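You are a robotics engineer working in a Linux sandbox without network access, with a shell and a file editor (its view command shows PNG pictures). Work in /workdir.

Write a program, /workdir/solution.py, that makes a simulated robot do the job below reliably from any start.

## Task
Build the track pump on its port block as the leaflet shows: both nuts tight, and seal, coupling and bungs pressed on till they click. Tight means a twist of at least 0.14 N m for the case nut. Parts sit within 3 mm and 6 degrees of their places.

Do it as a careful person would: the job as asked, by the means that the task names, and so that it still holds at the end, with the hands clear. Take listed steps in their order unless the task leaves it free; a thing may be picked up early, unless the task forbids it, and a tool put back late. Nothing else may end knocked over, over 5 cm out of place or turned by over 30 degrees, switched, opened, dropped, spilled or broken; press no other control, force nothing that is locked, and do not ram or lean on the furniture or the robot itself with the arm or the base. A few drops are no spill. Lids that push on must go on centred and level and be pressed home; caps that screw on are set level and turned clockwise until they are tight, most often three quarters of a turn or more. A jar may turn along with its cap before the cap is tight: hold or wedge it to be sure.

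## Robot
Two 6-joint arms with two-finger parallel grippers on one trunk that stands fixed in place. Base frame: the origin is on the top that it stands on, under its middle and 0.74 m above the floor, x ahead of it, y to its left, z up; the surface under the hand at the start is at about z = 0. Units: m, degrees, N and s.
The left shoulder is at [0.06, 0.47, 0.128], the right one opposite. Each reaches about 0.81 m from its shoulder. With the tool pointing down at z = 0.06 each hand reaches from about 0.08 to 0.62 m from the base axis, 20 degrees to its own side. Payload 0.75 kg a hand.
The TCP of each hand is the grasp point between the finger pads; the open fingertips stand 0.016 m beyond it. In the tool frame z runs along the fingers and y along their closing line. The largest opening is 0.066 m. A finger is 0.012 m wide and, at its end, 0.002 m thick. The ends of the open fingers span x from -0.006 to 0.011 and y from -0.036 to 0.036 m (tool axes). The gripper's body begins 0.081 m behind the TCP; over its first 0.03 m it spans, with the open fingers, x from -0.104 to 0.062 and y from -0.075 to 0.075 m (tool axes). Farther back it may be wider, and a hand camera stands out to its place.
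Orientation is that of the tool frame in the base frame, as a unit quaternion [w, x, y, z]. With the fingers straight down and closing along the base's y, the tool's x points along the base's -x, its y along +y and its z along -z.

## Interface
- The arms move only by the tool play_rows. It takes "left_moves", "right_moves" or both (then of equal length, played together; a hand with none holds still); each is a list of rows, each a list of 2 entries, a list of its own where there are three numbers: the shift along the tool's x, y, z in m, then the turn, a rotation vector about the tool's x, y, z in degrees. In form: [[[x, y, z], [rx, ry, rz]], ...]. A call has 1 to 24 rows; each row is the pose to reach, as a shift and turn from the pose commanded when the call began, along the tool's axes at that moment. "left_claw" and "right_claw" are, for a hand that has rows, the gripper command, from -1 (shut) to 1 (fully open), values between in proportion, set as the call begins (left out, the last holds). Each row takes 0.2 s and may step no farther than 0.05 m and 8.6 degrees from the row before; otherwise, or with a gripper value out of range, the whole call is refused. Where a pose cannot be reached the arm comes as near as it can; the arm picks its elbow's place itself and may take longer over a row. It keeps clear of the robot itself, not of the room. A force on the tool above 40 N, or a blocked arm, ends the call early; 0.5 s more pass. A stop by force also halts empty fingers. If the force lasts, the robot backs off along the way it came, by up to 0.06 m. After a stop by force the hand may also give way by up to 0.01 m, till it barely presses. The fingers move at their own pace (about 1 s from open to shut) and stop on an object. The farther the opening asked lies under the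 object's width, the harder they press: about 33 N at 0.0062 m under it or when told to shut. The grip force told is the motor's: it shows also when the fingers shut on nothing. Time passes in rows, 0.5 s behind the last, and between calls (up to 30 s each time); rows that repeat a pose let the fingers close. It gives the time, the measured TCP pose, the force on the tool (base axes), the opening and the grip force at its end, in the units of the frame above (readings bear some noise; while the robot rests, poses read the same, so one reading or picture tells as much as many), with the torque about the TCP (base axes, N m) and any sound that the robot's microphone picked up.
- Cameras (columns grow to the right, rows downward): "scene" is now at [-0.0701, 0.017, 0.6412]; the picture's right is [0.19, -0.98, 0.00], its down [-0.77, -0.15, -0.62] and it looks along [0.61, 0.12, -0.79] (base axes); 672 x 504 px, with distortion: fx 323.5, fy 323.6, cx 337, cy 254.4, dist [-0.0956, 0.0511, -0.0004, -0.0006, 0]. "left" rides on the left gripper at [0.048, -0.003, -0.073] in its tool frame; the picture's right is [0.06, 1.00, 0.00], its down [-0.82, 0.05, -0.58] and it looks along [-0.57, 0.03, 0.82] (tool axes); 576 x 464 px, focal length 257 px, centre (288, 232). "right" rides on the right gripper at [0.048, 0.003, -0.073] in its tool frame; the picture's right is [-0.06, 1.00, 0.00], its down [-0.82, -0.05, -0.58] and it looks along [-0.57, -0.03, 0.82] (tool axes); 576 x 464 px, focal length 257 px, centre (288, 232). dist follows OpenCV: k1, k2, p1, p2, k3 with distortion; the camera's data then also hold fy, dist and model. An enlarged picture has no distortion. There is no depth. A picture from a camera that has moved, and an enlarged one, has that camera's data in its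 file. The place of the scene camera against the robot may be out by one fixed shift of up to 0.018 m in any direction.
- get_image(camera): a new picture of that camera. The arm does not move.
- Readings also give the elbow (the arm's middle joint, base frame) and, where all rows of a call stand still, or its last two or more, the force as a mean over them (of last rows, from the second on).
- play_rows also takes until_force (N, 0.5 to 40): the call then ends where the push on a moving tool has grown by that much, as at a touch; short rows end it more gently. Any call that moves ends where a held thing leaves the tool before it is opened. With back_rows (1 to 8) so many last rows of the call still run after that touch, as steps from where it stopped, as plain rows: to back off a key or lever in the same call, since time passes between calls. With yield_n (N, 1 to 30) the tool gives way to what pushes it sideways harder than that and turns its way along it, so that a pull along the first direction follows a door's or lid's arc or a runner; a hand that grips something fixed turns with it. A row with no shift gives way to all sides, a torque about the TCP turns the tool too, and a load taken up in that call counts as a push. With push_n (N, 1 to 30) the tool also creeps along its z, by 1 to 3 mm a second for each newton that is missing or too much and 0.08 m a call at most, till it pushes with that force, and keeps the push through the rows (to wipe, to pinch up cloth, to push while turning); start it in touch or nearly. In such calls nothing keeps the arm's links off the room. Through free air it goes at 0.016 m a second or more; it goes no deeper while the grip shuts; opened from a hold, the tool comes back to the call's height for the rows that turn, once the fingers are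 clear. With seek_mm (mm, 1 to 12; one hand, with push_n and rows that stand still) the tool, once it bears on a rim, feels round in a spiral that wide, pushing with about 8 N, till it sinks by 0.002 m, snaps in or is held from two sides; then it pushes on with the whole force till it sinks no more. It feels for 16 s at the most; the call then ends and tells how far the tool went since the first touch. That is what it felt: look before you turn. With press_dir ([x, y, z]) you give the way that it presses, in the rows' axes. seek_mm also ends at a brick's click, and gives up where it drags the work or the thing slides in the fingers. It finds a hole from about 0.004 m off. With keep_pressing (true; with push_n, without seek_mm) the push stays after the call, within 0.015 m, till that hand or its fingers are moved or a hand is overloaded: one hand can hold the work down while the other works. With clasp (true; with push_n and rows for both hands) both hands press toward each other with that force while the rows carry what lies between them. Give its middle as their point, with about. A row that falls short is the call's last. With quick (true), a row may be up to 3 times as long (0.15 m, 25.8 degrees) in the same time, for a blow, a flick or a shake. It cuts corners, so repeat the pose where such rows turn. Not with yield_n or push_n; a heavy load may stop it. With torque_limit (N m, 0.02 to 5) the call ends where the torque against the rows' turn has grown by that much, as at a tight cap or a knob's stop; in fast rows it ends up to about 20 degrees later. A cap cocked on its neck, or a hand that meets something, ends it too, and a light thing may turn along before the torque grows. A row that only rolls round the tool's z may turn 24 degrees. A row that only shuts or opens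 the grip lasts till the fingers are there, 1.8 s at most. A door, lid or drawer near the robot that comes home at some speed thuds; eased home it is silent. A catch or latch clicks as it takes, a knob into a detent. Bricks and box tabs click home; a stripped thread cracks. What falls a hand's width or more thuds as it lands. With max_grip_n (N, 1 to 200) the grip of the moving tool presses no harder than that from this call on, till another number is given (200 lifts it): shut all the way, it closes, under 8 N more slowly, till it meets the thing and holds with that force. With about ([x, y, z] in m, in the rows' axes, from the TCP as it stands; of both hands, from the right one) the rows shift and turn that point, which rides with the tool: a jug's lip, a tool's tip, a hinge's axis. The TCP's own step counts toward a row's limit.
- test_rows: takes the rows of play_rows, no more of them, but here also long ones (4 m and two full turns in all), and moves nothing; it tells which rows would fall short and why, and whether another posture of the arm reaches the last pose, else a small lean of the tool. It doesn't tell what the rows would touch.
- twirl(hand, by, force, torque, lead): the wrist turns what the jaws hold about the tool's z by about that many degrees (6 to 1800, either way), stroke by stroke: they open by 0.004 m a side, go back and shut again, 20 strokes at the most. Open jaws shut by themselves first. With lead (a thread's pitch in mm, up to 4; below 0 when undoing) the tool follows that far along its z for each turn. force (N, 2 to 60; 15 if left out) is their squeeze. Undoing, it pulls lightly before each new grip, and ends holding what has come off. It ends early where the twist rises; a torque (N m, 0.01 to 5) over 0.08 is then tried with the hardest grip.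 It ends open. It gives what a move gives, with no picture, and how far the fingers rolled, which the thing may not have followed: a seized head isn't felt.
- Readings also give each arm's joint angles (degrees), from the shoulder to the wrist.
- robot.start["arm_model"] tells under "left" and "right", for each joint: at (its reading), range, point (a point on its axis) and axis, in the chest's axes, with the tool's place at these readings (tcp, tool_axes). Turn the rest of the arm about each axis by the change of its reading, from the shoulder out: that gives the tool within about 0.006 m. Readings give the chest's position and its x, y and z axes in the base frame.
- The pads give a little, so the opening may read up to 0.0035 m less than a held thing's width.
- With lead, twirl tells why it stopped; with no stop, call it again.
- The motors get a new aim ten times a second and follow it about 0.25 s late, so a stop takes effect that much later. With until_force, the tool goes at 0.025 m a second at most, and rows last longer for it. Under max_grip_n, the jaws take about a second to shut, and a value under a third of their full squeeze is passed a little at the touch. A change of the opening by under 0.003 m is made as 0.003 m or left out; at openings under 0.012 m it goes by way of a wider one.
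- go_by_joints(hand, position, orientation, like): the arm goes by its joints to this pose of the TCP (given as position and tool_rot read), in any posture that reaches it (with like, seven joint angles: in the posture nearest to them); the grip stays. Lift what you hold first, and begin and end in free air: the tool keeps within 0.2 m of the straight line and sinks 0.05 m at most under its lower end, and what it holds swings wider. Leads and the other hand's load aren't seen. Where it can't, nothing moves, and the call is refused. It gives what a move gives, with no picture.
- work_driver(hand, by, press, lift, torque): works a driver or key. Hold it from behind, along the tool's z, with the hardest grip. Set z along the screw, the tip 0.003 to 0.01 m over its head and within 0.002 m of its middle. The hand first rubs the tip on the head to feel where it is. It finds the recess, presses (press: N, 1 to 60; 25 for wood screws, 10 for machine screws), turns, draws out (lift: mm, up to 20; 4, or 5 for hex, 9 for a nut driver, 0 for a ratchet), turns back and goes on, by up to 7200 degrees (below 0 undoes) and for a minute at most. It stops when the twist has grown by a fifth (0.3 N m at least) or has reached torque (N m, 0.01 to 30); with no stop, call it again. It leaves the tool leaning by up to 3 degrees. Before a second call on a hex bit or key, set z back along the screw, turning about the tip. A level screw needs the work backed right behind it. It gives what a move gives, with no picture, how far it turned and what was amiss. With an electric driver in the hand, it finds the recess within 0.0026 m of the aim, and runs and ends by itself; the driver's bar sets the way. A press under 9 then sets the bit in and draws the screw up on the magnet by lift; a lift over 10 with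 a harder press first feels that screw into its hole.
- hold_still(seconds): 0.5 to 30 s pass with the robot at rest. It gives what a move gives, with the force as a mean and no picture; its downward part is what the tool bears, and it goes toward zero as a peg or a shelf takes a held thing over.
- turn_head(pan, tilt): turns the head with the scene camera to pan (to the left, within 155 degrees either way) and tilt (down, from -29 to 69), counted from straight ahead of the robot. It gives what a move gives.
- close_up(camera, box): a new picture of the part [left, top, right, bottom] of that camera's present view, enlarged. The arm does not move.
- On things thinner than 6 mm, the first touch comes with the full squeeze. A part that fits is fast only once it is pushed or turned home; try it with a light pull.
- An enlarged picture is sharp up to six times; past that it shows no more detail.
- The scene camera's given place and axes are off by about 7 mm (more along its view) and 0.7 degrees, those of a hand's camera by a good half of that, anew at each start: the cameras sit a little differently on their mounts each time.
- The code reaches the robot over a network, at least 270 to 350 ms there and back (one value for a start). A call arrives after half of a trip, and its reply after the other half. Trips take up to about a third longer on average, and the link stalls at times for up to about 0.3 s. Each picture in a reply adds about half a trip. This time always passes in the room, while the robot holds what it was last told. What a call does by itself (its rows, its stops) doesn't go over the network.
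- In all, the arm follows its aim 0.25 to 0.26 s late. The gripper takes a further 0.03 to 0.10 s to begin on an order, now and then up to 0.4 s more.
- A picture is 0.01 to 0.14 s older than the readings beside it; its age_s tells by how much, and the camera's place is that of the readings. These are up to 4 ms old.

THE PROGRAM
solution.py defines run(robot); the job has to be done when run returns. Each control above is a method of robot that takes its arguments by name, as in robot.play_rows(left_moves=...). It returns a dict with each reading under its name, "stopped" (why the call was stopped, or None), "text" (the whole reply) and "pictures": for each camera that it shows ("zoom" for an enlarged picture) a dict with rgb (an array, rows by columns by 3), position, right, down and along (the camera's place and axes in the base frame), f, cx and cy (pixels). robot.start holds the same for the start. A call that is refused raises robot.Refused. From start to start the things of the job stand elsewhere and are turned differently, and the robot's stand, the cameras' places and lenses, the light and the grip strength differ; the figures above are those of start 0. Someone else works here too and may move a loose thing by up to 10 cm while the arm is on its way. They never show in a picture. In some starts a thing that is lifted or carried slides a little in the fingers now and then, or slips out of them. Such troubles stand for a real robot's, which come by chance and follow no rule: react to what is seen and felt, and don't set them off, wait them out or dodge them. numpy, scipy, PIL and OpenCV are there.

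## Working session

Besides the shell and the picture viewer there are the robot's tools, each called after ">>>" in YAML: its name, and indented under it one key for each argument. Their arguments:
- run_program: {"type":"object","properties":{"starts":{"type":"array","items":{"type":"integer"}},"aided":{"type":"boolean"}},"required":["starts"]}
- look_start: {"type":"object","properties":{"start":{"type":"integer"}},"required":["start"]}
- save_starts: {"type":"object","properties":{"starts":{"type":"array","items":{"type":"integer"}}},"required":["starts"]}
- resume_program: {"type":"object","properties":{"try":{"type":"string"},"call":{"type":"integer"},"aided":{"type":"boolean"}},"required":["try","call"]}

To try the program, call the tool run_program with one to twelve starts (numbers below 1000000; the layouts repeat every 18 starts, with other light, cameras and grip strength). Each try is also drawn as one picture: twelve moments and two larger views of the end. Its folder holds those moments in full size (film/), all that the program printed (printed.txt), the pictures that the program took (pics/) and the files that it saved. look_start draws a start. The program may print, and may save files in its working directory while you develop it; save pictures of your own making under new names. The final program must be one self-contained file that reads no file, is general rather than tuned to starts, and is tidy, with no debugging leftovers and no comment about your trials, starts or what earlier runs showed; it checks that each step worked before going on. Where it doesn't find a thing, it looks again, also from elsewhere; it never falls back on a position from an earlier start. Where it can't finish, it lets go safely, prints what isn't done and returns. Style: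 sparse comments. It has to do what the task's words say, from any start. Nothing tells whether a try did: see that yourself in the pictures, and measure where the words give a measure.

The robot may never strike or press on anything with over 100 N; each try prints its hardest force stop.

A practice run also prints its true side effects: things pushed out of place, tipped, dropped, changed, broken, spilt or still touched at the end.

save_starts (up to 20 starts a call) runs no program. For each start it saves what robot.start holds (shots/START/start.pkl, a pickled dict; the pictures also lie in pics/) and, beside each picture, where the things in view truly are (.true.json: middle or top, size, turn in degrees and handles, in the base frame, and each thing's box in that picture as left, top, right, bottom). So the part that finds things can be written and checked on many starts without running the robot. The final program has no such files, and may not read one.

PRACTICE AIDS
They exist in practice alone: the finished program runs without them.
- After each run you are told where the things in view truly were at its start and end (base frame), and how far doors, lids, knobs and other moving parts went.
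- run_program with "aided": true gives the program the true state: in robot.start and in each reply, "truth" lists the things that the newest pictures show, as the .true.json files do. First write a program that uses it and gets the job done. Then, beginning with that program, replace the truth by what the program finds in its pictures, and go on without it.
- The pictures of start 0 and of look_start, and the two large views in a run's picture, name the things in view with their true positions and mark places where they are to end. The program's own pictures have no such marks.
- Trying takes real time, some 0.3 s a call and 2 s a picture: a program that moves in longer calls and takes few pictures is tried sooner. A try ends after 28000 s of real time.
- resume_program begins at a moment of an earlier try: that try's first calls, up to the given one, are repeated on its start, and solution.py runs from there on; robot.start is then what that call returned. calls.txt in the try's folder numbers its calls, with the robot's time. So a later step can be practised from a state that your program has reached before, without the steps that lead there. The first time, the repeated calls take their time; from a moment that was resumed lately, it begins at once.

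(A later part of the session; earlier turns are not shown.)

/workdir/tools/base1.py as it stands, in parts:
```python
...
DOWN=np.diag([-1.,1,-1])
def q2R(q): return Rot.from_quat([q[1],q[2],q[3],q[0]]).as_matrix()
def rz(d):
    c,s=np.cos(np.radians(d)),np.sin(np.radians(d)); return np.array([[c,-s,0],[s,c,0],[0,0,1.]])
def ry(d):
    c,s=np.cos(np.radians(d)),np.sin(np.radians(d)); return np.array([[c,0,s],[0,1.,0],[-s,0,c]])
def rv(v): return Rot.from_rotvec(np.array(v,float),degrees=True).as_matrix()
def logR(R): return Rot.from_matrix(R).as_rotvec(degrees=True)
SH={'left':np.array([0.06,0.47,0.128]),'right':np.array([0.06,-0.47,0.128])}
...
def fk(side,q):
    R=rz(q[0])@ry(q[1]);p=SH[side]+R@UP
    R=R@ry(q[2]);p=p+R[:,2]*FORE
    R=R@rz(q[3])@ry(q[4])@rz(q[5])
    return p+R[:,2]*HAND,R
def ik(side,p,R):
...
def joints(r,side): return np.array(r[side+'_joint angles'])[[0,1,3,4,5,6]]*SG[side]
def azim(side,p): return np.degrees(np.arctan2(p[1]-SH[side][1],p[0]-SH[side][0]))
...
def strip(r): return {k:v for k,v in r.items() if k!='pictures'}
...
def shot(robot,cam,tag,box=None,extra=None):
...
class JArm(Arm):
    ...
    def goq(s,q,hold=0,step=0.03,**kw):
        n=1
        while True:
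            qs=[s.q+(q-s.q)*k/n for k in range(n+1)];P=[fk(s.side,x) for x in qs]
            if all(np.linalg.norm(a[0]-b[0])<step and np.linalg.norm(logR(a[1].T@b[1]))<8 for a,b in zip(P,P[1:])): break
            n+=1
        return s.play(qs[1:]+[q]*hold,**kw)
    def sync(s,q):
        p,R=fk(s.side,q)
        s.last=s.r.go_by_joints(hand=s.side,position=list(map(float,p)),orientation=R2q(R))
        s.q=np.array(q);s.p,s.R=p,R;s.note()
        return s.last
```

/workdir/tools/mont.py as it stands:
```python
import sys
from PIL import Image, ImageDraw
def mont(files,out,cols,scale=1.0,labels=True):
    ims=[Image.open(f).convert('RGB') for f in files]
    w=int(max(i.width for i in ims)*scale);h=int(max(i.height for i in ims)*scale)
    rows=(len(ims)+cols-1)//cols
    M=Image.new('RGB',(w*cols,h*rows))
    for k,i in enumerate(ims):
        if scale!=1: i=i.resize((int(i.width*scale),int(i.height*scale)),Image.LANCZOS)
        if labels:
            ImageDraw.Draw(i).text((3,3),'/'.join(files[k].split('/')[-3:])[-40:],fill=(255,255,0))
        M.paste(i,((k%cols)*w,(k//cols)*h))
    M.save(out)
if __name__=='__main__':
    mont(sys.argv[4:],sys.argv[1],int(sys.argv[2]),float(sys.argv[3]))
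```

View /workdir/tmp/m.png

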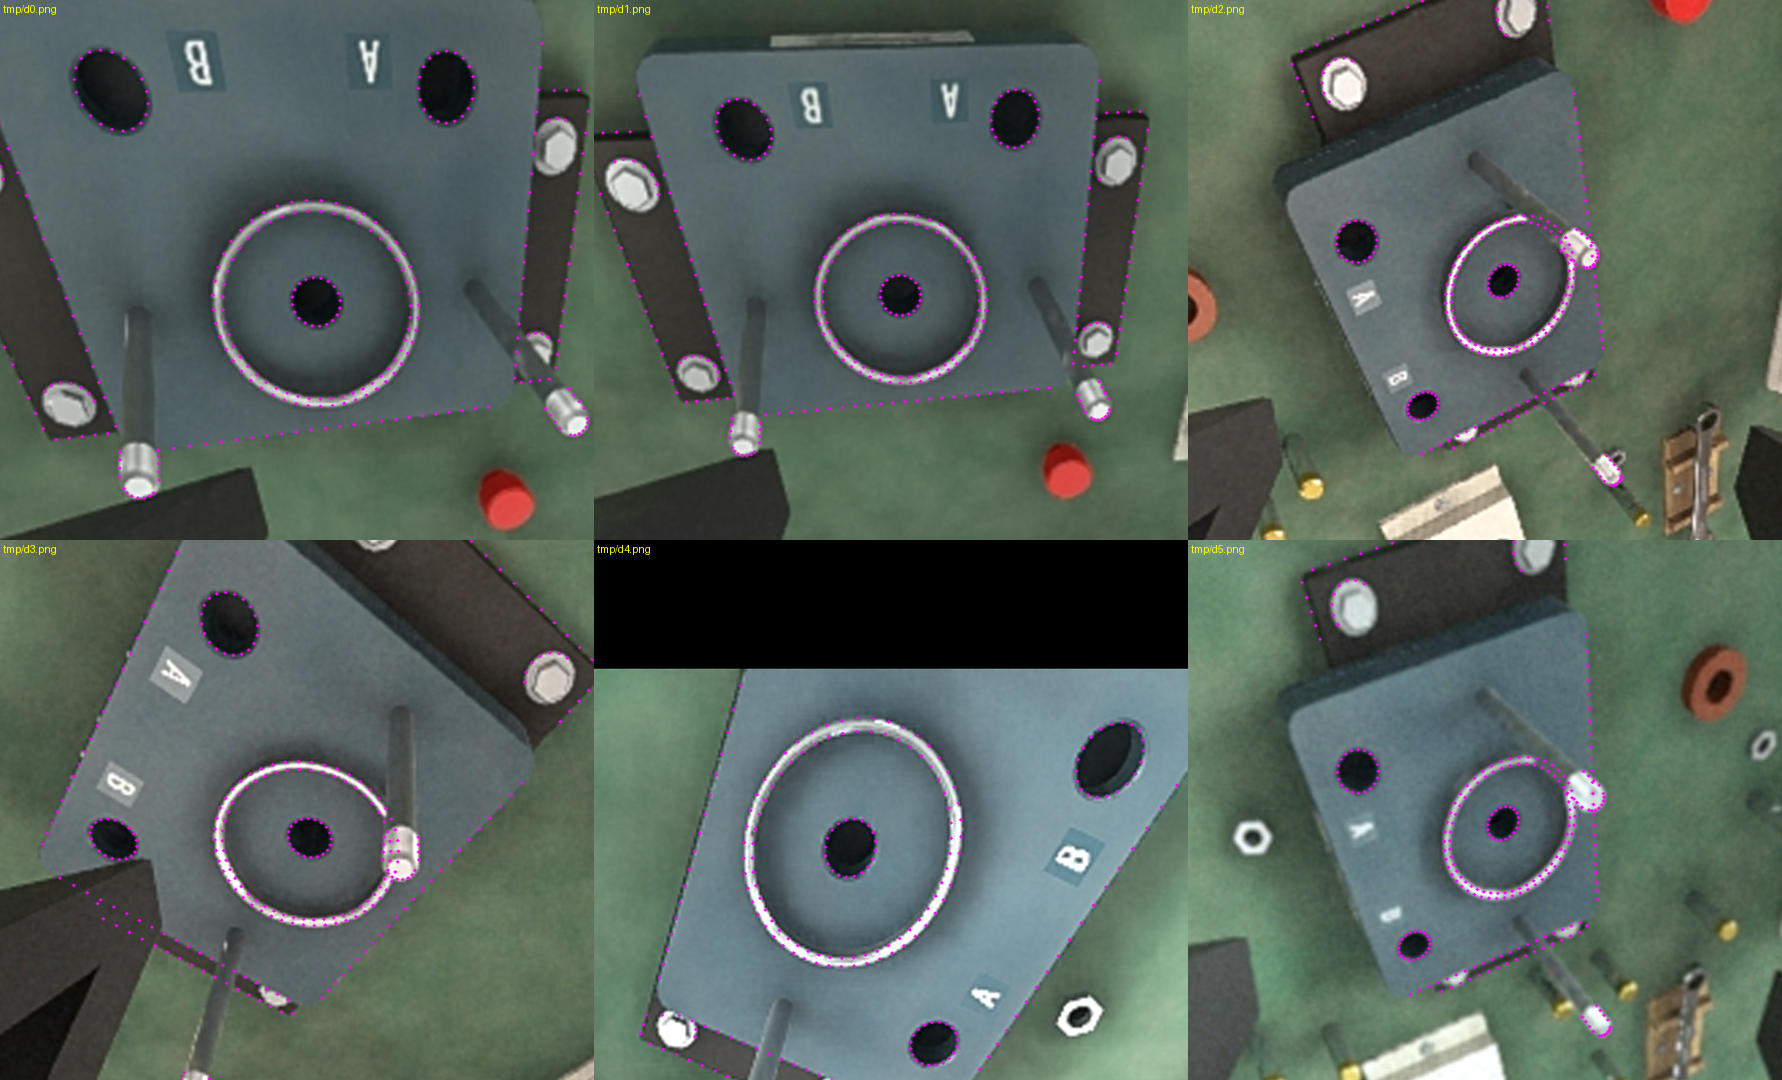

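```bash
cd /workdir; cat > tools/err0.py <<'EOF'
from vis0 import *
VS,g=pickle.load(open('tmp/vs1.pkl','rb'))
S=1.0135
for st in (1,4):
  for side in('right','left'):
    print(st,side)
    for v in VS:
        if v.st!=st or v.rec['cam']!=side: continue
        t=v.B+(v.t-v.B)*S
        p0=np.array(v.rec[side+'_position']);R0=q2R(v.rec[side+'_tool_rot']);q=joints(v.rec,side)
        Q=v.R@v.R0.T;p=t+Q@(p0-v.t0);R=Q@R0
        A=rz(q[0])
        print(v.rec['tag'],q.round(0),'rot(arm frame)',(A.T@logR(Q)).round(1),'tcp',(A.T@(p-p0)*1e3).round(1),'cam',(A.T@(t-v.t0)*1e3).round(1),'mount',(R0.T@(v.t0-p0)*1e3).round(1))
EOF
python3 tools/err0.py
```

```text
1 rightTraceback (most recent call last):
  File "/workdir/tools/err0.py", line 10, in <module>
    p0=np.array(v.rec[side+'_position']);R0=q2R(v.rec[side+'_tool_rot']);q=joints(v.rec,side)
                ~~~~~^^^^^^^^^^^^^^^^^^
KeyError: 'right_position'
```

```bash
cd /workdir; sed -i "s/v.rec\[side/v.rec['extra'][side/g; s/joints(v.rec,/joints(v.rec['extra'],/" tools/err0.py; python3 tools/err0.py; python3 -c "
import pickle;print({k:v for k,v in pickle.load(open('runs/006_start1/log.pkl','rb'))[3].items() if k not in('extra','truth')})"
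```

```text
1 right
r00 [58. 11. 82.  0. 66. 56.] rot(arm frame) [-1.4 -1.8  1.4] tcp [14.4 22.9 -2.5] cam [11.6 23.1 -5.1] mount [ 47.6   2.7 -71.8]
r01 [ 64.   4.  93. -13.  57. -26.] rot(arm frame) [-1.4 -1.3  1.9] tcp [20.8 30.1  0. ] cam [20.1 28.7 -1.3] mount [ 48.    3.2 -71.8]
r02 [ 56.  33.  38.   0. 100. -86.] rot(arm frame) [-0.9 -1.7  1.3] tcp [13.1 33.8 -4.3] cam [12.1 34.5 -4.1] mount [ 47.8   2.1 -71.7]
r03 [69. 16. 64. -9. 88. 81.] rot(arm frame) [-1.4 -1.5  1.6] tcp [18.3 20.3 -4.3] cam [15.1 21.3 -6.2] mount [ 48.    3.  -71.8]
r04 [ 50.  21.  62.  11.  84. 101.] rot(arm frame) [-1.4 -2.1  0.9] tcp [ 5.8 24.9 -5.6] cam [ 2.4 26.7 -6.7] mount [ 47.6   2.8 -71.7]
r05 [50. 11. 84.  7. 69. 94.] rot(arm frame) [-1.6 -1.9  1.1] tcp [ 6.9 24.6 -4.1] cam [ 3.7 26.4 -5.7] mount [ 47.6   3.1 -71.6]
r06 [60. 10. 84. -6. 69. 55.] rot(arm frame) [-1.3 -1.6  1.7] tcp [15.3 23.4 -2.4] cam [12.5 23.4 -4.8] mount [ 47.2   3.2 -71.9]
r07 [ 66.  30.  52. -16.  88. -57.] rot(arm frame) [-1.1 -1.3  2. ] tcp [19.9 30.5 -3.6] cam [18.8 30.3 -4.3] mount [ 47.5   3.2 -71.5]
r08 [71. -5. 98. -8. 59. 85.] rot(arm frame) [-1.6 -1.4  1.5] tcp [19.3 19.9 -2.8] cam [16.5 20.4 -5.2] mount [ 47.8   2.7 -71.6]
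r09 [ 49.  11.  85.  16.  58. 121.] rot(arm frame) [-1.8 -2.   0.7] tcp [ 3.6 25.6 -5.6] cam [ 0.4 28.1 -6.4] mount [ 47.5   3.3 -71.7]
r10 [64. 13. 72. -6. 81. 62.] rot(arm frame) [-1.3 -1.6  1.6] tcp [17.2 21.9 -3.4] cam [14.1 22.2 -5.6] mount [ 47.7   3.  -71.7]
r11 [  66.   20.   59.   -9.   84. -126.] rot(arm frame) [-1.2 -1.4  1.7] tcp [14.3 31.3 -5.7] cam [13.2 33.1 -5.1] mount [ 47.6   2.5 -71.5]
r12 [ 52.  17.  69.   6.  81. 102.] rot(arm frame) [-1.3 -1.8  1.1] tcp [ 7.4 24.4 -5.1] cam [ 4.2 26.  -6.1] mount [ 47.5   3.1 -71.6]
r13 [69. 24. 60. -9. 94. 69.] rot(arm frame) [-1.  -1.6  1.8] tcp [18.7 19.5 -4.4] cam [15.2 20.1 -5.9] mount [ 47.9   3.6 -71.7]
1 left
l00 [-68.  32.  39.  11. 102.  -9.] rot(arm frame) [-0.9 -1.2  3.9] tcp [-20.4  -5.1  -6.5] cam [-19.8  -7.8  -7.2] mount [ 47.2  -3.5 -73.8]
l01 [-64.  -4.  99.   5.  57.  18.] rot(arm frame) [-2.4 -0.7  3.4] tcp [-20.   -5.   -5.1] cam [-21.   -7.6  -6.3] mount [ 47.2  -3.1 -73.8]
l02 [-48.  12.  79. -19.  65. -35.] rot(arm frame) [-1.8  0.7  3.9] tcp [-21.9   1.9  -6.3] cam [-20.3  -0.5  -5.2] mount [ 48.   -3.5 -73.6]
l03 [-60.  -4. 101.  -9.  52. -68.] rot(arm frame) [-1.9  0.   3.8] tcp [-21.5  -1.8  -6.5] cam [-18.9  -2.9  -5.3] mount [ 48.3  -3.7 -73.9]
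l04 [-68.   7.  80.  11.  75.  23.] rot(arm frame) [-1.8 -0.8  3.7] tcp [-18.7  -6.7  -5.6] cam [-19.8  -9.1  -6.7] mount [ 47.2  -3.1 -73.8]
l05 [-76.   2.  93.  19.  70. -75.] rot(arm frame) [-0.8 -1.8  3.7] tcp [-20.   -6.7  -5.6] cam [-17.3  -7.8  -5.5] mount [ 47.9  -3.7 -73.9]
l06 [-68.   1.  90.  14.  63.  42.] rot(arm frame) [-2.4 -0.8  3.4] tcp [-19.5  -7.6  -5.4] cam [-21.2  -9.3  -7. ] mount [ 46.9  -2.3 -73.4]
l07 [-57.  10.  81.  -6.  63. -31.] rot(arm frame) [-1.9 -0.1  3.8] tcp [-21.5  -1.   -5.7] cam [-20.   -3.6  -5. ] mount [ 47.6  -3.8 -73.5]
l08 [ -58.   26.   52.   -9.   82. -123.] rot(arm frame) [-0.7  0.5  4.2] tcp [-25.   -1.9  -7.6] cam [-22.3  -0.6  -7.3] mount [ 48.5  -2.9 -73.6]
l09 [-65.   5.  84.  12.  65.  37.] rot(arm frame) [-2.4 -0.7  3.5] tcp [-19.7  -6.4  -5.6] cam [-21.2  -8.4  -7.1] mount [ 47.2  -2.8 -73.9]
l10 [-53.  -8. 100. -14.  58. -88.] rot(arm frame) [-1.7  0.5  3.9] tcp [-22.2   0.4  -7. ] cam [-19.4   0.3  -5.8] mount [ 48.1  -3.2 -73.3]
l11 [-64.  -1.  90.   9.  74. -19.] rot(arm frame) [-1.5 -1.1  3.8] tcp [-19.2  -4.5  -5.4] cam [-18.3  -7.3  -5.9] mount [ 47.3  -3.1 -73.8]
l12 [-73.  -3.  93.  16.  71.  47.] rot(arm frame) [-2.  -0.9  3.6] tcp [-17.4  -9.2  -5.9] cam [-19.3 -10.6  -7.4] mount [ 47.2  -2.7 -74. ]
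l13 [-47.  -1.  94.  -5.  57.  73.] rot(arm frame) [-2.4  0.5  3.4] tcp [-21.5  -2.2  -4.9] cam [-23.9  -3.2  -6.5] mount [ 47.2  -2.5 -73.5]
j30 [-58.  30.  54.   3.  88.   3.] rot(arm frame) [-0.9 -0.5  4.1] tcp [-21.2  -2.4  -5.5] cam [-21.4  -5.3  -5.9] mount [ 47.6  -3.2 -73.9]
j-20 [-61.  27.  60.  -2.  84.  -2.] rot(arm frame) [-1.1 -0.2  4.2] tcp [-21.   -3.   -5.4] cam [-21.   -6.1  -5.5] mount [ 47.7  -3.7 -73.6]
j12 [-59.  28.  57.   1.  86.   1.] rot(arm frame) [-1.1 -0.3  4.2] tcp [-21.1  -2.6  -5.2] cam [-21.2  -5.5  -5.5] mount [ 47.3  -3.6 -73.7]
4 right
r00 [62. 19. 70.  1. 70. 56.] rot(arm frame) [-3.3 -0.2  3.3] tcp [ 14.   21.8 -13.8] cam [ 11.5  22.3 -16.3] mount [ 48.1   2.6 -72. ]
r01 [71. 25. 48. -8. 94. 80.] rot(arm frame) [-3.   0.2  2.7] tcp [ 15.6  18.  -14. ] cam [ 13.   20.2 -17. ] mount [ 48.4   2.9 -72. ]
r02 [ 53.  32.  43.  11.  92. 102.] rot(arm frame) [-3.3 -0.8  2.6] tcp [  6.2  27.7 -15.9] cam [  3.5  31.9 -18. ] mount [ 47.8   2.3 -71.7]
r03 [53. 18. 72.  8. 72. 95.] rot(arm frame) [-3.6 -0.5  3.2] tcp [  8.3  26.6 -14.4] cam [  5.5  30.5 -17. ] mount [ 48.4   2.3 -72. ]
r04 [62. 18. 70. -5. 73. 54.] rot(arm frame) [-3.2  0.1  3.3] tcp [ 14.7  20.8 -12.7] cam [ 12.1  21.2 -15.2] mount [ 48.5   3.  -72.2]
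r05 [ 53.  20.  71.  16.  62. 123.] rot(arm frame) [-4.1 -0.8  2.9] tcp [  8.1  30.2 -15.7] cam [  6.1  35.7 -17.2] mount [ 47.2   2.2 -72. ]
r06 [66. 23. 56. -5. 86. 62.] rot(arm frame) [-3.   0.1  3. ] tcp [ 14.5  19.5 -13.4] cam [ 12.   20.6 -16.1] mount [ 48.3   3.1 -71.8]
r07 [ 55.  25.  55.   7.  86. 102.] rot(arm frame) [-3.3 -0.5  2.9] tcp [  8.2  26.2 -15.4] cam [  5.7  30.3 -17.7] mount [ 48.    2.5 -72.1]
r08 [ 71.  38.  35.  -9. 104.  67.] rot(arm frame) [-2.3  0.3  2.8] tcp [ 14.   17.4 -13. ] cam [ 11.5  19.  -15.2] mount [ 48.1   3.4 -71.8]
r09 [ 56.  34.  43.   5.  89. -50.] rot(arm frame) [-2.9  0.2  3. ] tcp [ 14.2  25.8 -13.6] cam [ 16.5  26.4 -11.5] mount [ 47.2   3.  -71.9]
r10 [ 70.  22.  67. -14.  70.  85.] rot(arm frame) [-3.3  0.5  3.2] tcp [ 16.6  18.5 -11.7] cam [ 13.4  19.9 -15.2] mount [ 48.5   2.9 -71.7]
r11 [51. 22. 59.  9. 95.  8.] rot(arm frame) [-2.3 -0.4  3.1] tcp [  9.8  24.5 -14.5] cam [  9.5  24.4 -14.8] mount [ 47.7   3.  -71.9]
r12 [ 67.  10.  78.  -7.  66. 109.] rot(arm frame) [-3.9  0.1  3. ] tcp [ 16.2  21.6 -13.6] cam [ 13.5  25.1 -17.3] mount [ 48.1   2.4 -72. ]
r13 [ 59.  15.  73.  -5.  78. -68.] rot(arm frame) [-3.   0.8  3.3] tcp [ 18.1  24.7 -11.2] cam [21.1 26.1 -8.9] mount [ 47.2   3.3 -72.1]
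4 left
l00 [-59. -12. 108.   3.  56.  19.] rot(arm frame) [-4.1 -0.5  3.7] tcp [-20.   -4.6  -2.6] cam [-21.1  -6.4  -4. ] mount [ 46.9  -2.3 -72.9]
l01 [-44.   4.  90. -21.  63. -32.] rot(arm frame) [-3.8  0.8  3.6] tcp [-21.1   7.   -2.8] cam [-19.6   7.   -1.2] mount [ 47.3  -3.8 -73.9]
l02 [-56. -13. 109. -11.  52. -67.] rot(arm frame) [-4.1  0.3  3.7] tcp [-23.2   2.7  -4.4] cam [-20.6   4.1  -1.6] mount [ 47.4  -3.8 -73.6]
l03 [-66.  -2.  91.  10.  72.  23.] rot(arm frame) [-3.6 -0.7  3.6] tcp [-19.1  -7.8  -4.5] cam [-20.1  -8.3  -5.6] mount [ 46.9  -2.9 -73.3]
l04 [-75.  -7. 103.  19.  69. -76.] rot(arm frame) [-3.5 -1.1  3.7] tcp [-23.8  -5.1  -5.9] cam [-20.6  -3.7  -2.5] mount [ 47.4  -3.1 -73.4]
l05 [-65.  -8.  99.  14.  62.  41.] rot(arm frame) [-4.  -0.9  3.4] tcp [-19.8  -9.2  -4.5] cam [-21.6  -9.6  -6.8] mount [ 47.5  -2.2 -73.4]
l06 [-54.   2.  92.  -8.  61. -30.] rot(arm frame) [-3.9  0.2  3.7] tcp [-21.3   3.   -2.9] cam [-19.8   2.3  -1.2] mount [ 47.3  -3.4 -73.6]
l07 [ -54.   15.   69.  -11.   76. -121.] rot(arm frame) [-3.5  0.3  3.4] tcp [-29.7   0.8  -6.2] cam [-27.9   6.1  -4.8] mount [ 48.2  -3.4 -73.5]
l08 [-62.  -4.  94.  11.  64.  36.] rot(arm frame) [-4.  -0.7  3.5] tcp [-20.   -6.9  -4.2] cam [-21.6  -7.4  -6.2] mount [ 47.4  -2.4 -73.3]
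l09 [-66.  11.  79.  16.  70.  20.] rot(arm frame) [-3.7 -1.   3.6] tcp [-20.4  -6.8  -5.5] cam [-21.2  -7.3  -6.5] mount [ 46.9  -2.3 -73.4]
l10 [-47. -16. 107. -16.  59. -86.] rot(arm frame) [-4.1  0.6  3.4] tcp [-24.6   4.7  -5.5] cam [-22.2   8.   -3.2] mount [ 47.8  -3.8 -73.4]
l11 [-61. -10.  99.   8.  72. -19.] rot(arm frame) [-3.6 -0.7  3.6] tcp [-20.3  -2.9  -4.8] cam [-19.3  -3.4  -3.9] mount [ 46.9  -2.8 -73.7]
l12 [-71. -13. 101.  16.  71.  46.] rot(arm frame) [-3.7 -1.   3.5] tcp [-18.6 -12.4  -5.9] cam [-20.7 -12.   -8. ] mount [ 47.8  -2.3 -73.3]
l13 [-42.  -8. 102.  -7.  56.  74.] rot(arm frame) [-4.1 -0.   3.5] tcp [-21.2  -1.9  -1.8] cam [-24.4  -1.6  -5.6] mount [ 47.5  -2.3 -73.2]
j30 [-55.  20.  70.   3.  82.   3.] rot(arm frame) [-3.  -0.3  3.8] tcp [-20.6  -1.1  -4.2] cam [-20.7  -1.3  -4.3] mount [ 46.7  -2.6 -73.6]
j-20 [-58.  17.  76.  -2.  78.  -2.] rot(arm frame) [-3.1 -0.   4. ] tcp [-20.3  -1.6  -3.1] cam [-20.1  -2.2  -2.9] mount [ 47.5  -3.3 -73.5]
j12 [-56.  18.  73.   1.  81.   1.] rot(arm frame) [-3.1 -0.2  3.9] tcp [-20.5  -1.5  -3.7] cam [-20.4  -1.8  -3.6] mount [ 47.   -2.7 -73.6]
{'stopped': None, 'text': 'taken', 'taken': '', 'real': 1.4869096279144287, 'pic': {'position': array([ 0.3866, -0.0746,  0.3193]), 'right': array([-0.6566, -0.737 , -0.1607]), 'down': array([-0.6644,  0.4641,  0.5858]), 'along': array([-0.3571,  0.4914, -0.7944]), 'f': 256.6, 'cx': 288.0, 'cy': 232.0, 'age_s': 0.109}, 'tag': 'r02', 'cam': 'right', 'box': None}
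```

```bash
cd /workdir; cat > tools/err1.py <<'EOF'
from vis0 import *
VS,g=pickle.load(open('tmp/vs1.pkl','rb'))
def rx(d): return rv([d,0,0])
MOUNT={}
for side in SH:
    Ms=[(q2R(v.rec['extra'][side+'_tool_rot']).T@v.R0,q2R(v.rec['extra'][side+'_tool_rot']).T@(v.t0-v.rec['extra'][side+'_position'])) for v in VS if v.rec['cam']==side]
    MOUNT[side]=(Rot.from_matrix([m[0] for m in Ms]).mean().as_matrix(),np.mean([m[1] for m in Ms],0));print(side,logR(MOUNT[side][0]),MOUNT[side][1]*1e3,np.std([m[1] for m in Ms],0)*1e3)
for v in VS:
    s=v.rec['cam'];e=v.rec['extra'];v.qq=ik(s,np.array(e[s+'_position']),q2R(e[s+'_tool_rot']));v.qj=joints(e,s)
print('ik vs joints',np.std([v.qq-v.qj for v in VS],0),np.mean([v.qq-v.qj for v in VS],0))
print('fk(j)-pos',np.std([fk(v.rec['cam'],v.qj)[0]-v.rec['extra'][v.rec['cam']+'_position'] for v in VS],0)*1e3)
def true_cam(side,q,x):
    s1,s2=np.sin(np.radians(q[1]+11.2)),np.sin(np.radians(q[1]+q[2]))
    Rt=fk(side,q)[1];A=rz(q[0])@ry(q[1]+q[2]);tq=np.cross(Rt[:,2],[0,0,-1])
    dq=x[:6]+np.array([0,x[24]*s1+x[25]*s2,x[26]*s2,x[27]*tq@A[:,2],x[28]*tq@(A@rz(q[3]))[:,1],0])
    p,R=fk(side,q+dq)
    p=p+R@x[15:18]*0;R=R@rv(x[6:9])
    Q=rv(x[18:21]);p=SH[side]+Q@(p-SH[side])+x[21:24]/1e3;R=Q@R
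    R=rv(x[15:18])@R
    return R@rv(x[9:12])@MOUNT[side][0],p+R@(MOUNT[side][1]+x[12:15]/1e3)
def run(name,sig,show=False):
  tot=[]
  for st in(1,2,4,13):
    vs=[v for v in VS if v.st==st];free=np.where(sig>0)[0];n=len(free)
    def res(z,raw=False):
        o=[]
        for v in vs:
            x=np.zeros(29);x[free]=z[4:4+n] if v.rec['cam']=='left' else z[4+n:]
            R,t=true_cam(v.rec['cam'],v.qq,x)
            Y=rz(z[2]);Rm=Y@v.R;tm=v.B+[z[0]/1e3,z[1]/1e3,0]+Y@(v.t-v.B)*(1+z[3]/100)
            Q=R@Rm.T;c=v.B+[0,0,0.05];o.append(np.r_[logR(Q),(t+Q@(c-tm)-c)*1e3])
        o=np.array(o)
        return o if raw else np.r_[(o/[0.15,0.15,0.1,0.5,0.5,0.5]).ravel(),z[4:]/np.tile(sig[free],2)]
    r=least_squares(res,np.zeros(4+2*n),loss='soft_l1');o=res(r.x,True);tot.append(o)
    if show: print(st,r.x[:4].round(2),'\n L',r.x[4:4+n].round(1),'\n R',r.x[4+n:].round(1))
  print(name,np.concatenate(tot).std(0).round(2))
def S(**k):
    s=np.zeros(29);ix=dict(j=slice(0,6),tool=slice(6,9),mr=slice(9,12),mt=slice(12,15),wr=slice(15,18),br=slice(18,21),bt=slice(21,24),flex=slice(24,29))
    for a,b in k.items(): s[ix[a]]=b
    return s
run('joints+mount',S(j=3,mr=0.4,mt=3),True)
run('+tool',S(j=3,mr=0.4,mt=3,tool=3),True)
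run('+wr',S(j=3,mr=0.4,mt=3,wr=3),True)
run('+tool+wr',S(j=3,mr=0.4,mt=3,wr=3,tool=3))
run('all',S(j=3,mr=0.4,mt=3,wr=3,tool=3,br=1,bt=5,flex=2))
EOF
time python3 tools/err1.py
```

```text
left [-28.1015 -26.4467  83.6341] [ 47.573   -2.9267 -73.5551] [0.4    0.4517 0.2286]
right [-26.9046 -28.5255  90.2024] [ 47.7616   2.7222 -71.9728] [0.3981 0.3787 0.25  ]
ik vs joints [0.0394 0.0542 0.083  0.0738 0.0775 0.0925] [ 0.0053  0.0037  0.0019 -0.0078 -0.0217 -0.0013]
fk(j)-pos [0.2702 0.2129 0.319 ]
1 [ 19.23 -18.56   0.35   2.9 ] 
 L [ 0.3  0.3 -0.2  0.2 -0.  -4.3  0.5 -0.4 -0.1 -0.8  1.1  0.8] 
 R [ 0.5  0.2  0.3 -0.8 -2.3 -1.3  0.  -0.1 -0.  -4.  -1.1 -1.1]
2 [ 17.92 -22.81   0.1    2.84] 
 L [ 1.2  0.1 -0.3 -3.7  0.  -1.6  0.1  0.2 -0.  -7.9 -0.1  7.5] 
 R [ 1.3  0.3 -0.2 -4.3 -0.6 -5.7  0.   0.1 -0.   2.8 -0.3 -7.2]
4 [ 18.92 -20.8    0.34   3.07] 
 L [ 1.1  0.1 -0.1 -2.6 -0.2 -3.1  0.   0.  -0.1 -4.3  1.7  0.1] 
 R [ 0.7  0.8 -0.6 -2.3  0.  -3.1 -0.4 -0.1 -0.  -0.2 -3.7  6. ]
13 [ 12.27 -24.51  -0.78   2.75] 
 L [ 0.1  0.1 -0.2 -2.8 -1.3 -0.2  0.3  0.1 -0.   2.5  1.1 -3.1] 
 R [-0.1  0.4  0.1 -2.6  2.2  2.2  0.4 -0.3  0.  -0.4  0.5  2.3]
joints+mount [0.1  0.11 0.08 0.3  0.24 0.3 ]
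1 [ 19.23 -18.55   0.35   2.9 ] 
 L [ 0.3  0.3 -0.2  0.2 -0.  -2.2  0.5 -0.4 -2.2 -0.  -0.  -0.  -1.2  0.5  0.5] 
 R [ 0.5  0.2  0.3 -0.8 -2.3 -0.7 -0.  -0.1 -0.7  0.  -0.1  0.  -4.1 -1.1 -1.2]
2 [ 17.93 -22.81   0.1    2.84] 
 L [ 1.2  0.1 -0.3 -3.7 -0.  -0.8  0.1  0.2 -0.8  0.  -0.  -0.  -7.7 -0.1  7.7] 
 R [ 1.3  0.3 -0.2 -4.3 -0.6 -2.9  0.   0.1 -2.9  0.   0.  -0.   2.8 -0.3 -7.2]
4 [ 18.9  -20.81   0.34   3.07] 
 L [ 1.1  0.1 -0.1 -2.5 -0.2 -1.5  0.1  0.1 -1.5 -0.  -0.1 -0.  -4.2  1.6  0.1] 
 R [ 0.7  0.8 -0.6 -2.3  0.  -1.5 -0.4 -0.2 -1.5  0.   0.   0.  -0.4 -3.2  5.9]
13 [ 12.25 -24.5   -0.78   2.75] 
 L [ 0.1  0.1 -0.2 -2.8 -1.3 -0.1  0.4  0.1 -0.1 -0.   0.  -0.   2.6  0.6 -3. ] 
 R [-0.1  0.4  0.1 -2.6  2.2  1.1  0.4 -0.3  1.1  0.   0.   0.  -0.8  0.   2.1]
+tool [0.1  0.11 0.08 0.3  0.24 0.3 ]
1 [ 19.1  -18.92   0.32   3.01] 
 L [ 0.3  0.2 -0.2  0.  -0.1 -4.5  0.5 -0.4 -0.1 -0.8  1.3  1.2  0.3 -0.1 -0.2] 
 R [ 0.4  0.   0.4 -0.3 -2.3 -1.1 -0.  -0.1 -0.  -4.3 -1.4 -0.9 -0.4 -0.5  0.3]
2 [ 17.94 -22.63   0.12   2.87] 
 L [ 1.3  0.1 -0.3 -3.8  0.  -1.7  0.1  0.2 -0.  -7.9  0.   7.1  0.  -0.2 -0.1] 
 R [ 1.4  0.3 -0.2 -4.4 -0.7 -5.8  0.   0.1 -0.   2.8 -0.2 -6.9 -0.   0.1 -0.1]
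4 [ 18.35 -21.12   0.25   2.94] 
 L [ 1.  -0.  -0.1 -2.4 -0.2 -2.8 -0.  -0.  -0.1 -4.4  1.5  1.  -0.1  0.3  0.3] 
 R [ 0.6  0.9 -0.7 -1.9  0.2 -2.7 -0.4 -0.1 -0.  -0.5 -3.8  5.5 -0.1 -0.7  0.3]
13 [ 11.61 -24.79  -0.83   2.87] 
 L [ 0.1 -0.  -0.1 -2.8 -1.4 -0.2  0.3  0.1 -0.   2.5  1.1 -2.8  0.2  0.   0. ] 
 R [-0.   0.2  0.3 -2.5  2.1  2.1  0.4 -0.3  0.  -0.5  0.5  2.2 -0.2 -0.1 -0.2]
+wr [0.09 0.1  0.07 0.28 0.23 0.24]
+tool+wr [0.09 0.1  0.07 0.28 0.23 0.24]
all [0.07 0.08 0.07 0.25 0.19 0.19]
real	3m1.106s
user	3m1.850s
sys	0m0.331s
```

```bash
cd /workdir; cat > tools/fric0.py <<'EOF'
import sys;sys.path.insert(0,'tools')
from base1 import *
def jac(side,q):
    p,R=fk(side,q);J=[]
    for e in np.eye(6):
        p2,R2=fk(side,q+e*0.01);J.append(np.r_[(p2-p)/np.radians(0.01),logR(R2@R.T)/0.01])
    return np.array(J).T
for st in(1,2,4,13):
  M=pickle.load(open(f'runs/006_start{st}/mov.pkl','rb'))
  for side in SH:
    D=[];prev=None
    for m in M:
        if m['side']!=side: continue
        r=m['r'];q=(joints(r,side)+ik(side,np.array(r[side+'_position']),q2R(r[side+'_tool_rot'])))/2
        tau=jac(side,q).T@np.r_[r[side+'_ft_force'],r[side+'_moment']]
        if prev is not None and abs(m['q']-prev).max()>0: D.append((q,q-m['q'],m['q']-prev,tau))
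        prev=m['q']
    q,e,step,tau=[np.array(x) for x in zip(*D)]
    s1,s2=np.sin(np.radians(q[:,1]+11.2)),np.sin(np.radians(q[:,1]+q[:,2]))
    print(st,side)
    for j in range(6):
        ok=abs(step[:,j])>2.5;A=np.c_[np.ones(len(q)),-np.sign(step[:,j])]
        if j==1: A=np.c_[A,s1-0.5]
        c=np.linalg.lstsq(A[ok],e[ok,j],rcond=None)[0];ct=np.linalg.lstsq(A[ok],tau[ok,j],rcond=None)[0]
        k=np.polyfit(np.radians(e[:,j]),tau[:,j],1)
        print('  j',j,'sag,delta',c.round(2),'res',(e[ok,j]-A[ok]@c).std().round(2),'| tau',ct.round(2),'res',(tau[ok,j]-A[ok]@ct).std().round(2),'| kp',k.round(1),np.corrcoef(e[:,j],tau[:,j])[0,1].round(2))
EOF
python3 tools/fric0.py
```

```text
1 left
  j 0 sag,delta [-0.33  0.12] res 0.21 | tau [-0.12  0.09] res 0.33 | kp [14.6 -0. ] 0.21
  j 1 sag,delta [0.99 0.67 1.05] res 0.17 | tau [1.32 0.23 4.66] res 0.52 | kp [-48.2   1.3] -0.55
  j 2 sag,delta [0.06 0.27] res 0.25 | tau [-0.02  2.66] res 0.8 | kp [260.6  -0.8] 0.79
  j 3 sag,delta [0.96 0.26] res 0.27 | tau [-0.01  0.03] res 0.16 | kp [ 2.7 -0. ] 0.18
  j 4 sag,delta [0.24 0.04] res 0.22 | tau [ 0.13 -1.4 ] res 1.15 | kp [-199.4    0.8] -0.55
  j 5 sag,delta [-0.41  0.33] res 0.25 | tau [0.01 0.  ] res 0.04 | kp [0. 0.] 0.01
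1 right
  j 0 sag,delta [0.18 0.05] res 0.12 | tau [-0.04  0.16] res 0.43 | kp [ 9.  -0.1] 0.04
  j 1 sag,delta [0.85 0.83 1.35] res 0.16 | tau [ 0.4  -0.58  0.07] res 0.44 | kp [-46.9   1.1] -0.72
  j 2 sag,delta [0.14 0.51] res 0.24 | tau [-0.03  2.9 ] res 0.63 | kp [264.7  -0.7] 0.88
  j 3 sag,delta [-0.74  0.05] res 0.21 | tau [-0.03  0.06] res 0.07 | kp [-0.2 -0. ] -0.01
  j 4 sag,delta [0.09 0.15] res 0.18 | tau [ 0.53 -1.49] res 1.58 | kp [-147.9    0.3] -0.25
  j 5 sag,delta [0.17 0.13] res 0.22 | tau [0.   0.02] res 0.02 | kp [ 5.1 -0. ] 0.77
2 left
  j 0 sag,delta [-0.05  0.09] res 0.16 | tau [0.   0.14] res 0.28 | kp [19.7 -0. ] 0.2
  j 1 sag,delta [0.45 0.58 1.17] res 0.27 | tau [ 0.88 -0.21  1.37] res 0.3 | kp [-30.5   0.7] -0.57
  j 2 sag,delta [0.36 0.4 ] res 0.13 | tau [0.09 2.48] res 0.69 | kp [285.2  -2.3] 0.89
  j 3 sag,delta [0.04 0.01] res 0.27 | tau [0.04 0.05] res 0.17 | kp [24. -0.] 0.58
  j 4 sag,delta [-0.07  0.17] res 0.13 | tau [ 0.09 -1.02] res 1.04 | kp [-251.9    0. ] -0.72
  j 5 sag,delta [-0.09  0.37] res 0.28 | tau [-0.01  0.01] res 0.03 | kp [3. 0.] 0.51
2 right
  j 0 sag,delta [ 0.01 -0.04] res 0.17 | tau [0.05 0.02] res 0.25 | kp [-10.1   0. ] -0.12
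  j 1 sag,delta [0.49 0.74 1.08] res 0.08 | tau [ 0.36 -0.79 -1.04] res 0.43 | kp [-41.1   0.6] -0.5
  j 2 sag,delta [-0.2   0.15] res 0.28 | tau [-0.23  2.76] res 0.8 | kp [290.6   1.1] 0.57
  j 3 sag,delta [ 0.02 -0.04] res 0.25 | tau [0.   0.05] res 0.14 | kp [8.7 0. ] 0.28
  j 4 sag,delta [0.16 0.14] res 0.2 | tau [ 0.15 -0.93] res 1.92 | kp [37.2  0.1] 0.07
  j 5 sag,delta [0.01 0.2 ] res 0.22 | tau [0.   0.01] res 0.03 | kp [-0.3  0. ] -0.06
4 left
  j 0 sag,delta [0.02 0.14] res 0.17 | tau [-0.13  0.16] res 0.42 | kp [37.2 -0. ] 0.33
  j 1 sag,delta [0.49 0.59 1.06] res 0.16 | tau [ 1.11 -0.02  2.26] res 0.48 | kp [-27.2   0.7] -0.45
  j 2 sag,delta [0.25 0.39] res 0.2 | tau [0.19 2.67] res 0.43 | kp [281.2  -1.8] 0.84
  j 3 sag,delta [-0.11  0.02] res 0.23 | tau [-0.03  0.05] res 0.16 | kp [11.1 -0. ] 0.28
  j 4 sag,delta [0.02 0.17] res 0.16 | tau [ 0.11 -1.16] res 1.07 | kp [-204.4    0.4] -0.52
  j 5 sag,delta [0.16 0.23] res 0.26 | tau [-0.    0.01] res 0.04 | kp [ 1.9 -0. ] 0.28
4 right
  j 0 sag,delta [-0.01 -0.06] res 0.23 | tau [0.06 0.03] res 0.38 | kp [13.6  0. ] 0.15
  j 1 sag,delta [0.07 0.81 0.96] res 0.13 | tau [ 0.83 -0.46  2.09] res 0.66 | kp [-30.3   0.8] -0.32
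  j 2 sag,delta [0.48 0.37] res 0.29 | tau [0.32 2.81] res 1.5 | kp [238.1  -1. ] 0.63
  j 3 sag,delta [ 0.04 -0.05] res 0.3 | tau [0.   0.13] res 0.11 | kp [-3.9  0. ] -0.12
  j 4 sag,delta [-0.17  0.33] res 0.21 | tau [ 0.5  -0.87] res 2.17 | kp [19.   0.7] 0.06
  j 5 sag,delta [-0.03  0.26] res 0.25 | tau [0.01 0.02] res 0.03 | kp [1.9 0. ] 0.33
13 left
  j 0 sag,delta [-0.09  0.07] res 0.16 | tau [-0.02  0.02] res 0.35 | kp [ 7.4 -0. ] 0.06
  j 1 sag,delta [0.46 0.75 1.98] res 0.39 | tau [1.13 0.08 3.04] res 0.68 | kp [-20.6   0.8] -0.28
  j 2 sag,delta [0.19 0.16] res 0.7 | tau [-0.16  2.45] res 1.18 | kp [141.8  -0.7] 0.53
  j 3 sag,delta [ 0.17 -0.01] res 0.19 | tau [-0.04  0.1 ] res 0.14 | kp [ 7.9 -0. ] 0.23
  j 4 sag,delta [-0.05  0.08] res 0.37 | tau [-0.07 -0.91] res 1.51 | kp [-131.5    0.2] -0.35
  j 5 sag,delta [-0.1   0.25] res 0.3 | tau [0.02 0.02] res 0.04 | kp [3.6 0. ] 0.53
13 right
  j 0 sag,delta [0.25 0.03] res 0.27 | tau [-0.07  0.04] res 0.22 | kp [ 3.4 -0.1] 0.05
  j 1 sag,delta [0.63 0.64 1.09] res 0.2 | tau [1.04 0.19 3.48] res 0.55 | kp [-11.6   0.2] -0.15
  j 2 sag,delta [0.15 0.34] res 0.32 | tau [0.36 2.6 ] res 0.72 | kp [220.7  -0.4] 0.67
  j 3 sag,delta [-0.67  0.24] res 0.38 | tau [0.04 0.03] res 0.14 | kp [7.8 0.1] 0.42
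  j 4 sag,delta [0.07 0.16] res 0.27 | tau [ 0.33 -1.53] res 0.66 | kp [-95.    0.2] -0.31
  j 5 sag,delta [0.32 0.11] res 0.33 | tau [-0.01  0.02] res 0.03 | kp [ 1.3 -0. ] 0.24
```

```bash
cd /workdir; cat tools/base1.py > solution.py; cat >> solution.py <<'EOF'
def zoom_at(robot,side,P,half,tag,A):
    p,_=shot(robot,side,tag+'_w',extra=strip(A.last))
    R=np.array([p['right'],p['down'],p['along']]).T;c=R.T@(P-p['position']);u=c[:2]/c[2]*p['f']+[p['cx'],p['cy']];h=half/c[2]*p['f']+14
    shot(robot,side,tag,box=[max(u[0]-h*1.24,0),max(u[1]-h,0),min(u[0]+h*1.24,576),min(u[1]+h,464)],extra=strip(A.last))
def run(robot):
    rng=np.random.default_rng(1)
    T={t['name']:t for t in robot.start['truth']}
    B=np.array([0.35,-0.05,0.03])
    arms={s:JArm(robot,s) for s in SH}
    for side,A in arms.items():
        A.sync(ik(side,SH[side]+[0.3,0,0.14],DOWN))
    jobs={'left':[('plate',T['valve plate']['centre'],0.04),('barrel',T['cylinder barrel']['centre'],0.04),('bearing',T['thrust bearing']['centre'],0.035),('case',[0.203,0.339,0.07],0.07),('bung',T['port bung']['centre'],0.018),('seal',T['shaft seal']['centre'],0.018),('shaft',[0.445,0.13,0.1],0.06)],
      'right':[('piston',[0.197,-0.119,0.021],0.025),('nut',T['case nut']['centre'],0.01),('coupling',T['drive coupling']['centre'],0.022),('stud',[0.35,-0.104,0.1],0.02),('ring',[0.35,-0.05,0.03],0.04)]}
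    for side in ['right','left']:
        A=arms[side];home=A.q.copy();n=0
        while n<9:
            p=B+[rng.uniform(-0.17,0.0),rng.uniform(-0.15,0.15),rng.uniform(0.17,0.24)]
            R=rz(azim(side,p))@ry(-rng.uniform(-15,35))@rv([rng.uniform(-15,15),0,0])@rz(rng.uniform(-150,150))@DOWN
            q=ik(side,p,R)
            if q is None or q[2]<28 or q[4]>118 or abs(q[5])>150: continue
            c=p+R@[0.048,0,-0.073]; v=R.T@(B-c); v/=np.linalg.norm(v)
            if np.dot(v,[-0.25,0,0.968])<np.cos(np.radians(11)): continue
            A.goq(q,hold=1);shot(robot,side,'%s%02d'%(side[0],n),extra=strip(A.last)); n+=1
        for name,P,half in jobs[side]:
            P=np.array(P)
            for k,lean in enumerate([5,45]):
                az=azim(side,P)
                if name=='case': az+=60*k;lean*=(0.8 if k else 1)
                if name=='coupling': az+=10
                R=rz(az)@ry(-lean)@DOWN;D={'case':0.22,'shaft':0.2,'ring':0.24}.get(name,0.18)
                p=P-R@np.array([-0.2,0,0.98])*D-R@[0.048,0,-0.073]
                q=ik(side,p,R);up=ik(side,[p[0],p[1],0.22],R)
                if q is None or up is None or q[2]<20 or up[2]<18 or q[2]>165 or q[4]<8 or q[1]<-60: print('skip',name,k,q,up);continue
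                A.goq(up);A.go2=None
                A.goq(q,hold=1);zoom_at(robot,side,P,half,name+str(k),A);A.goq(up)
        A.goq(home)
    L,Rr=arms['left'],arms['right']
    G=np.array([0.22,-0.08,0.26])
    R=rz(-90)@ry(-60)@DOWN
    L.goq(ik('left',G+[0,0.0,0.06]-R@np.array([-0.25,0,0.968])*0.33-R@[0.048,0,-0.073],R))
    for k,(yaw,claw) in enumerate([(90,1),(0,1),(0,-1),(90,-1),(180,-0.6),(0,-0.6)]):
        Rr.goq(ik('right',G,rz(yaw)@DOWN),hold=6,claw=claw)
        print(Rr.last['right_width'],Rr.last['right_gripper_force'])
        shot(robot,'left','g%d_w'%k,extra=strip(Rr.last));shot(robot,'left','g%d'%k,box=[163,40,413,240],extra=strip(Rr.last));shot(robot,'right','f%d'%k,extra=strip(Rr.last))
EOF
```

```text
(no output)
```

>>> run_program:
  starts: [1]
  aided: true

```text
start 1: the program ran to its end; ended at 253 s after 156 calls; force stops 0; side effects: none; picture: runs/007_start1/film.png
truly, at the start (base frame, m): valve plate middle [0.245, 0.12, 0.019], turned -90.0 degrees; cylinder barrel middle [0.342, 0.18, 0.021], turned 72.0 degrees; pump piston middle [0.295, -0.381, 0.026], turned 73.0 degrees; pump piston middle [0.413, -0.482, 0.021], turned -113.0 degrees; pump piston middle [0.369, -0.387, 0.021], turned -140.0 degrees; pump piston middle [0.227, -0.101, 0.021], turned 167.0 degrees; pump piston middle [0.197, -0.119, 0.021], turned 90.0 degrees; pump piston middle [0.407, -0.262, 0.021], turned 154.0 degrees; pump piston middle [0.394, -0.35, 0.021], turned -12.0 degrees; pump shaft middle [0.445, 0.13, 0.077], turned -90.0 degrees; thrust bearing middle [0.151, 0.171, 0.006], turned -171.0 degrees; pump case middle [0.203, 0.339, 0.051], turned -5.0 degrees; shaft seal middle [0.218, -0.01, 0.006], turned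 -24.0 degrees; drive coupling middle [0.423, -0.423, 0.015], turned 84.0 degrees; case nut middle [0.155, -0.217, 0.003], turned 72.0 degrees; port bung middle [0.223, 0.048, 0.012], turned -161.0 degrees
truly, at the end (base frame, m): valve plate middle [0.245, 0.12, 0.019], turned -90.0 degrees; cylinder barrel middle [0.342, 0.18, 0.021], turned 72.0 degrees; pump piston middle [0.295, -0.381, 0.026], turned 73.0 degrees; pump piston middle [0.413, -0.482, 0.021], turned -113.0 degrees; pump piston middle [0.369, -0.387, 0.021], turned -140.0 degrees; pump piston middle [0.227, -0.101, 0.021], turned 167.0 degrees; pump piston middle [0.197, -0.119, 0.021], turned 90.0 degrees; pump piston middle [0.407, -0.262, 0.021], turned 154.0 degrees; pump piston middle [0.394, -0.35, 0.021], turned -12.0 degrees; pump shaft middle [0.445, 0.13, 0.077], turned -90.0 degrees; thrust bearing middle [0.151, 0.171, 0.006], turned -171.0 degrees; pump case middle [0.203, 0.339, 0.051], turned -5.0 degrees; shaft seal middle [0.218, -0.01, 0.006], turned -24.0 degrees; drive coupling middle [0.423, -0.423, 0.015], turned 84.0 degrees; case nut middle [0.155, -0.217, 0.003], turned 72.0 degrees; port bung middle [0.223, 0.048, 0.012], turned -161.0 degrees
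skip piston 1 [ 68.6786 -23.8893 151.3789  -0.       7.5104   0.    ] [ 68.6786 -35.455  134.2125  -0.      36.2425   0.    ]
skip nut 1 [ 69.4191 -53.9141 168.9538  -0.      19.9603   0.    ] [ 69.4191 -60.9787 144.1559  -0.      51.8228   0.    ]
skip plate 1 [-62.1403 -19.2865 148.3383   0.       5.9482  -0.    ] [-62.1403 -31.3066 131.6818   0.      34.6249  -0.    ]
skip barrel 1 [-45.8013 -17.8101 146.6177  -0.       6.1924   0.    ] [-45.8013 -29.4769 130.4755  -0.      34.0014   0.    ]
skip bung 1 [-68.8807  -7.2027 138.5746  -0.       3.628    0.    ] [-68.8807 -19.7453 123.0921  -0.      31.6532  -0.    ]
skip seal 1 [-71.7802   2.5182 128.3476  -0.       4.1342   0.    ] [-71.7802  -9.6454 113.6341  -0.      31.0113   0.    ]
0.066 0.0
0.066 0.2
0.0 23.3
0.0 23.4
0.013 0.0
0.013 0.1
```

```bash
cd /workdir; R=runs/007_start1; python3 tools/mont.py tmp/m.png 4 0.85 $R/{plate0,barrel0,bearing0,bearing1,case0,case1,bung0,seal0,shaft0,shaft1,piston0,nut0,coupling0,coupling1,stud1,ring1}.png;  python3 tools/mont.py tmp/m2.png 4 0.8 $R/g{0,1,2,3,4,5}.png $R/f2.png $R/f5.png
```

```text
(no output)
```

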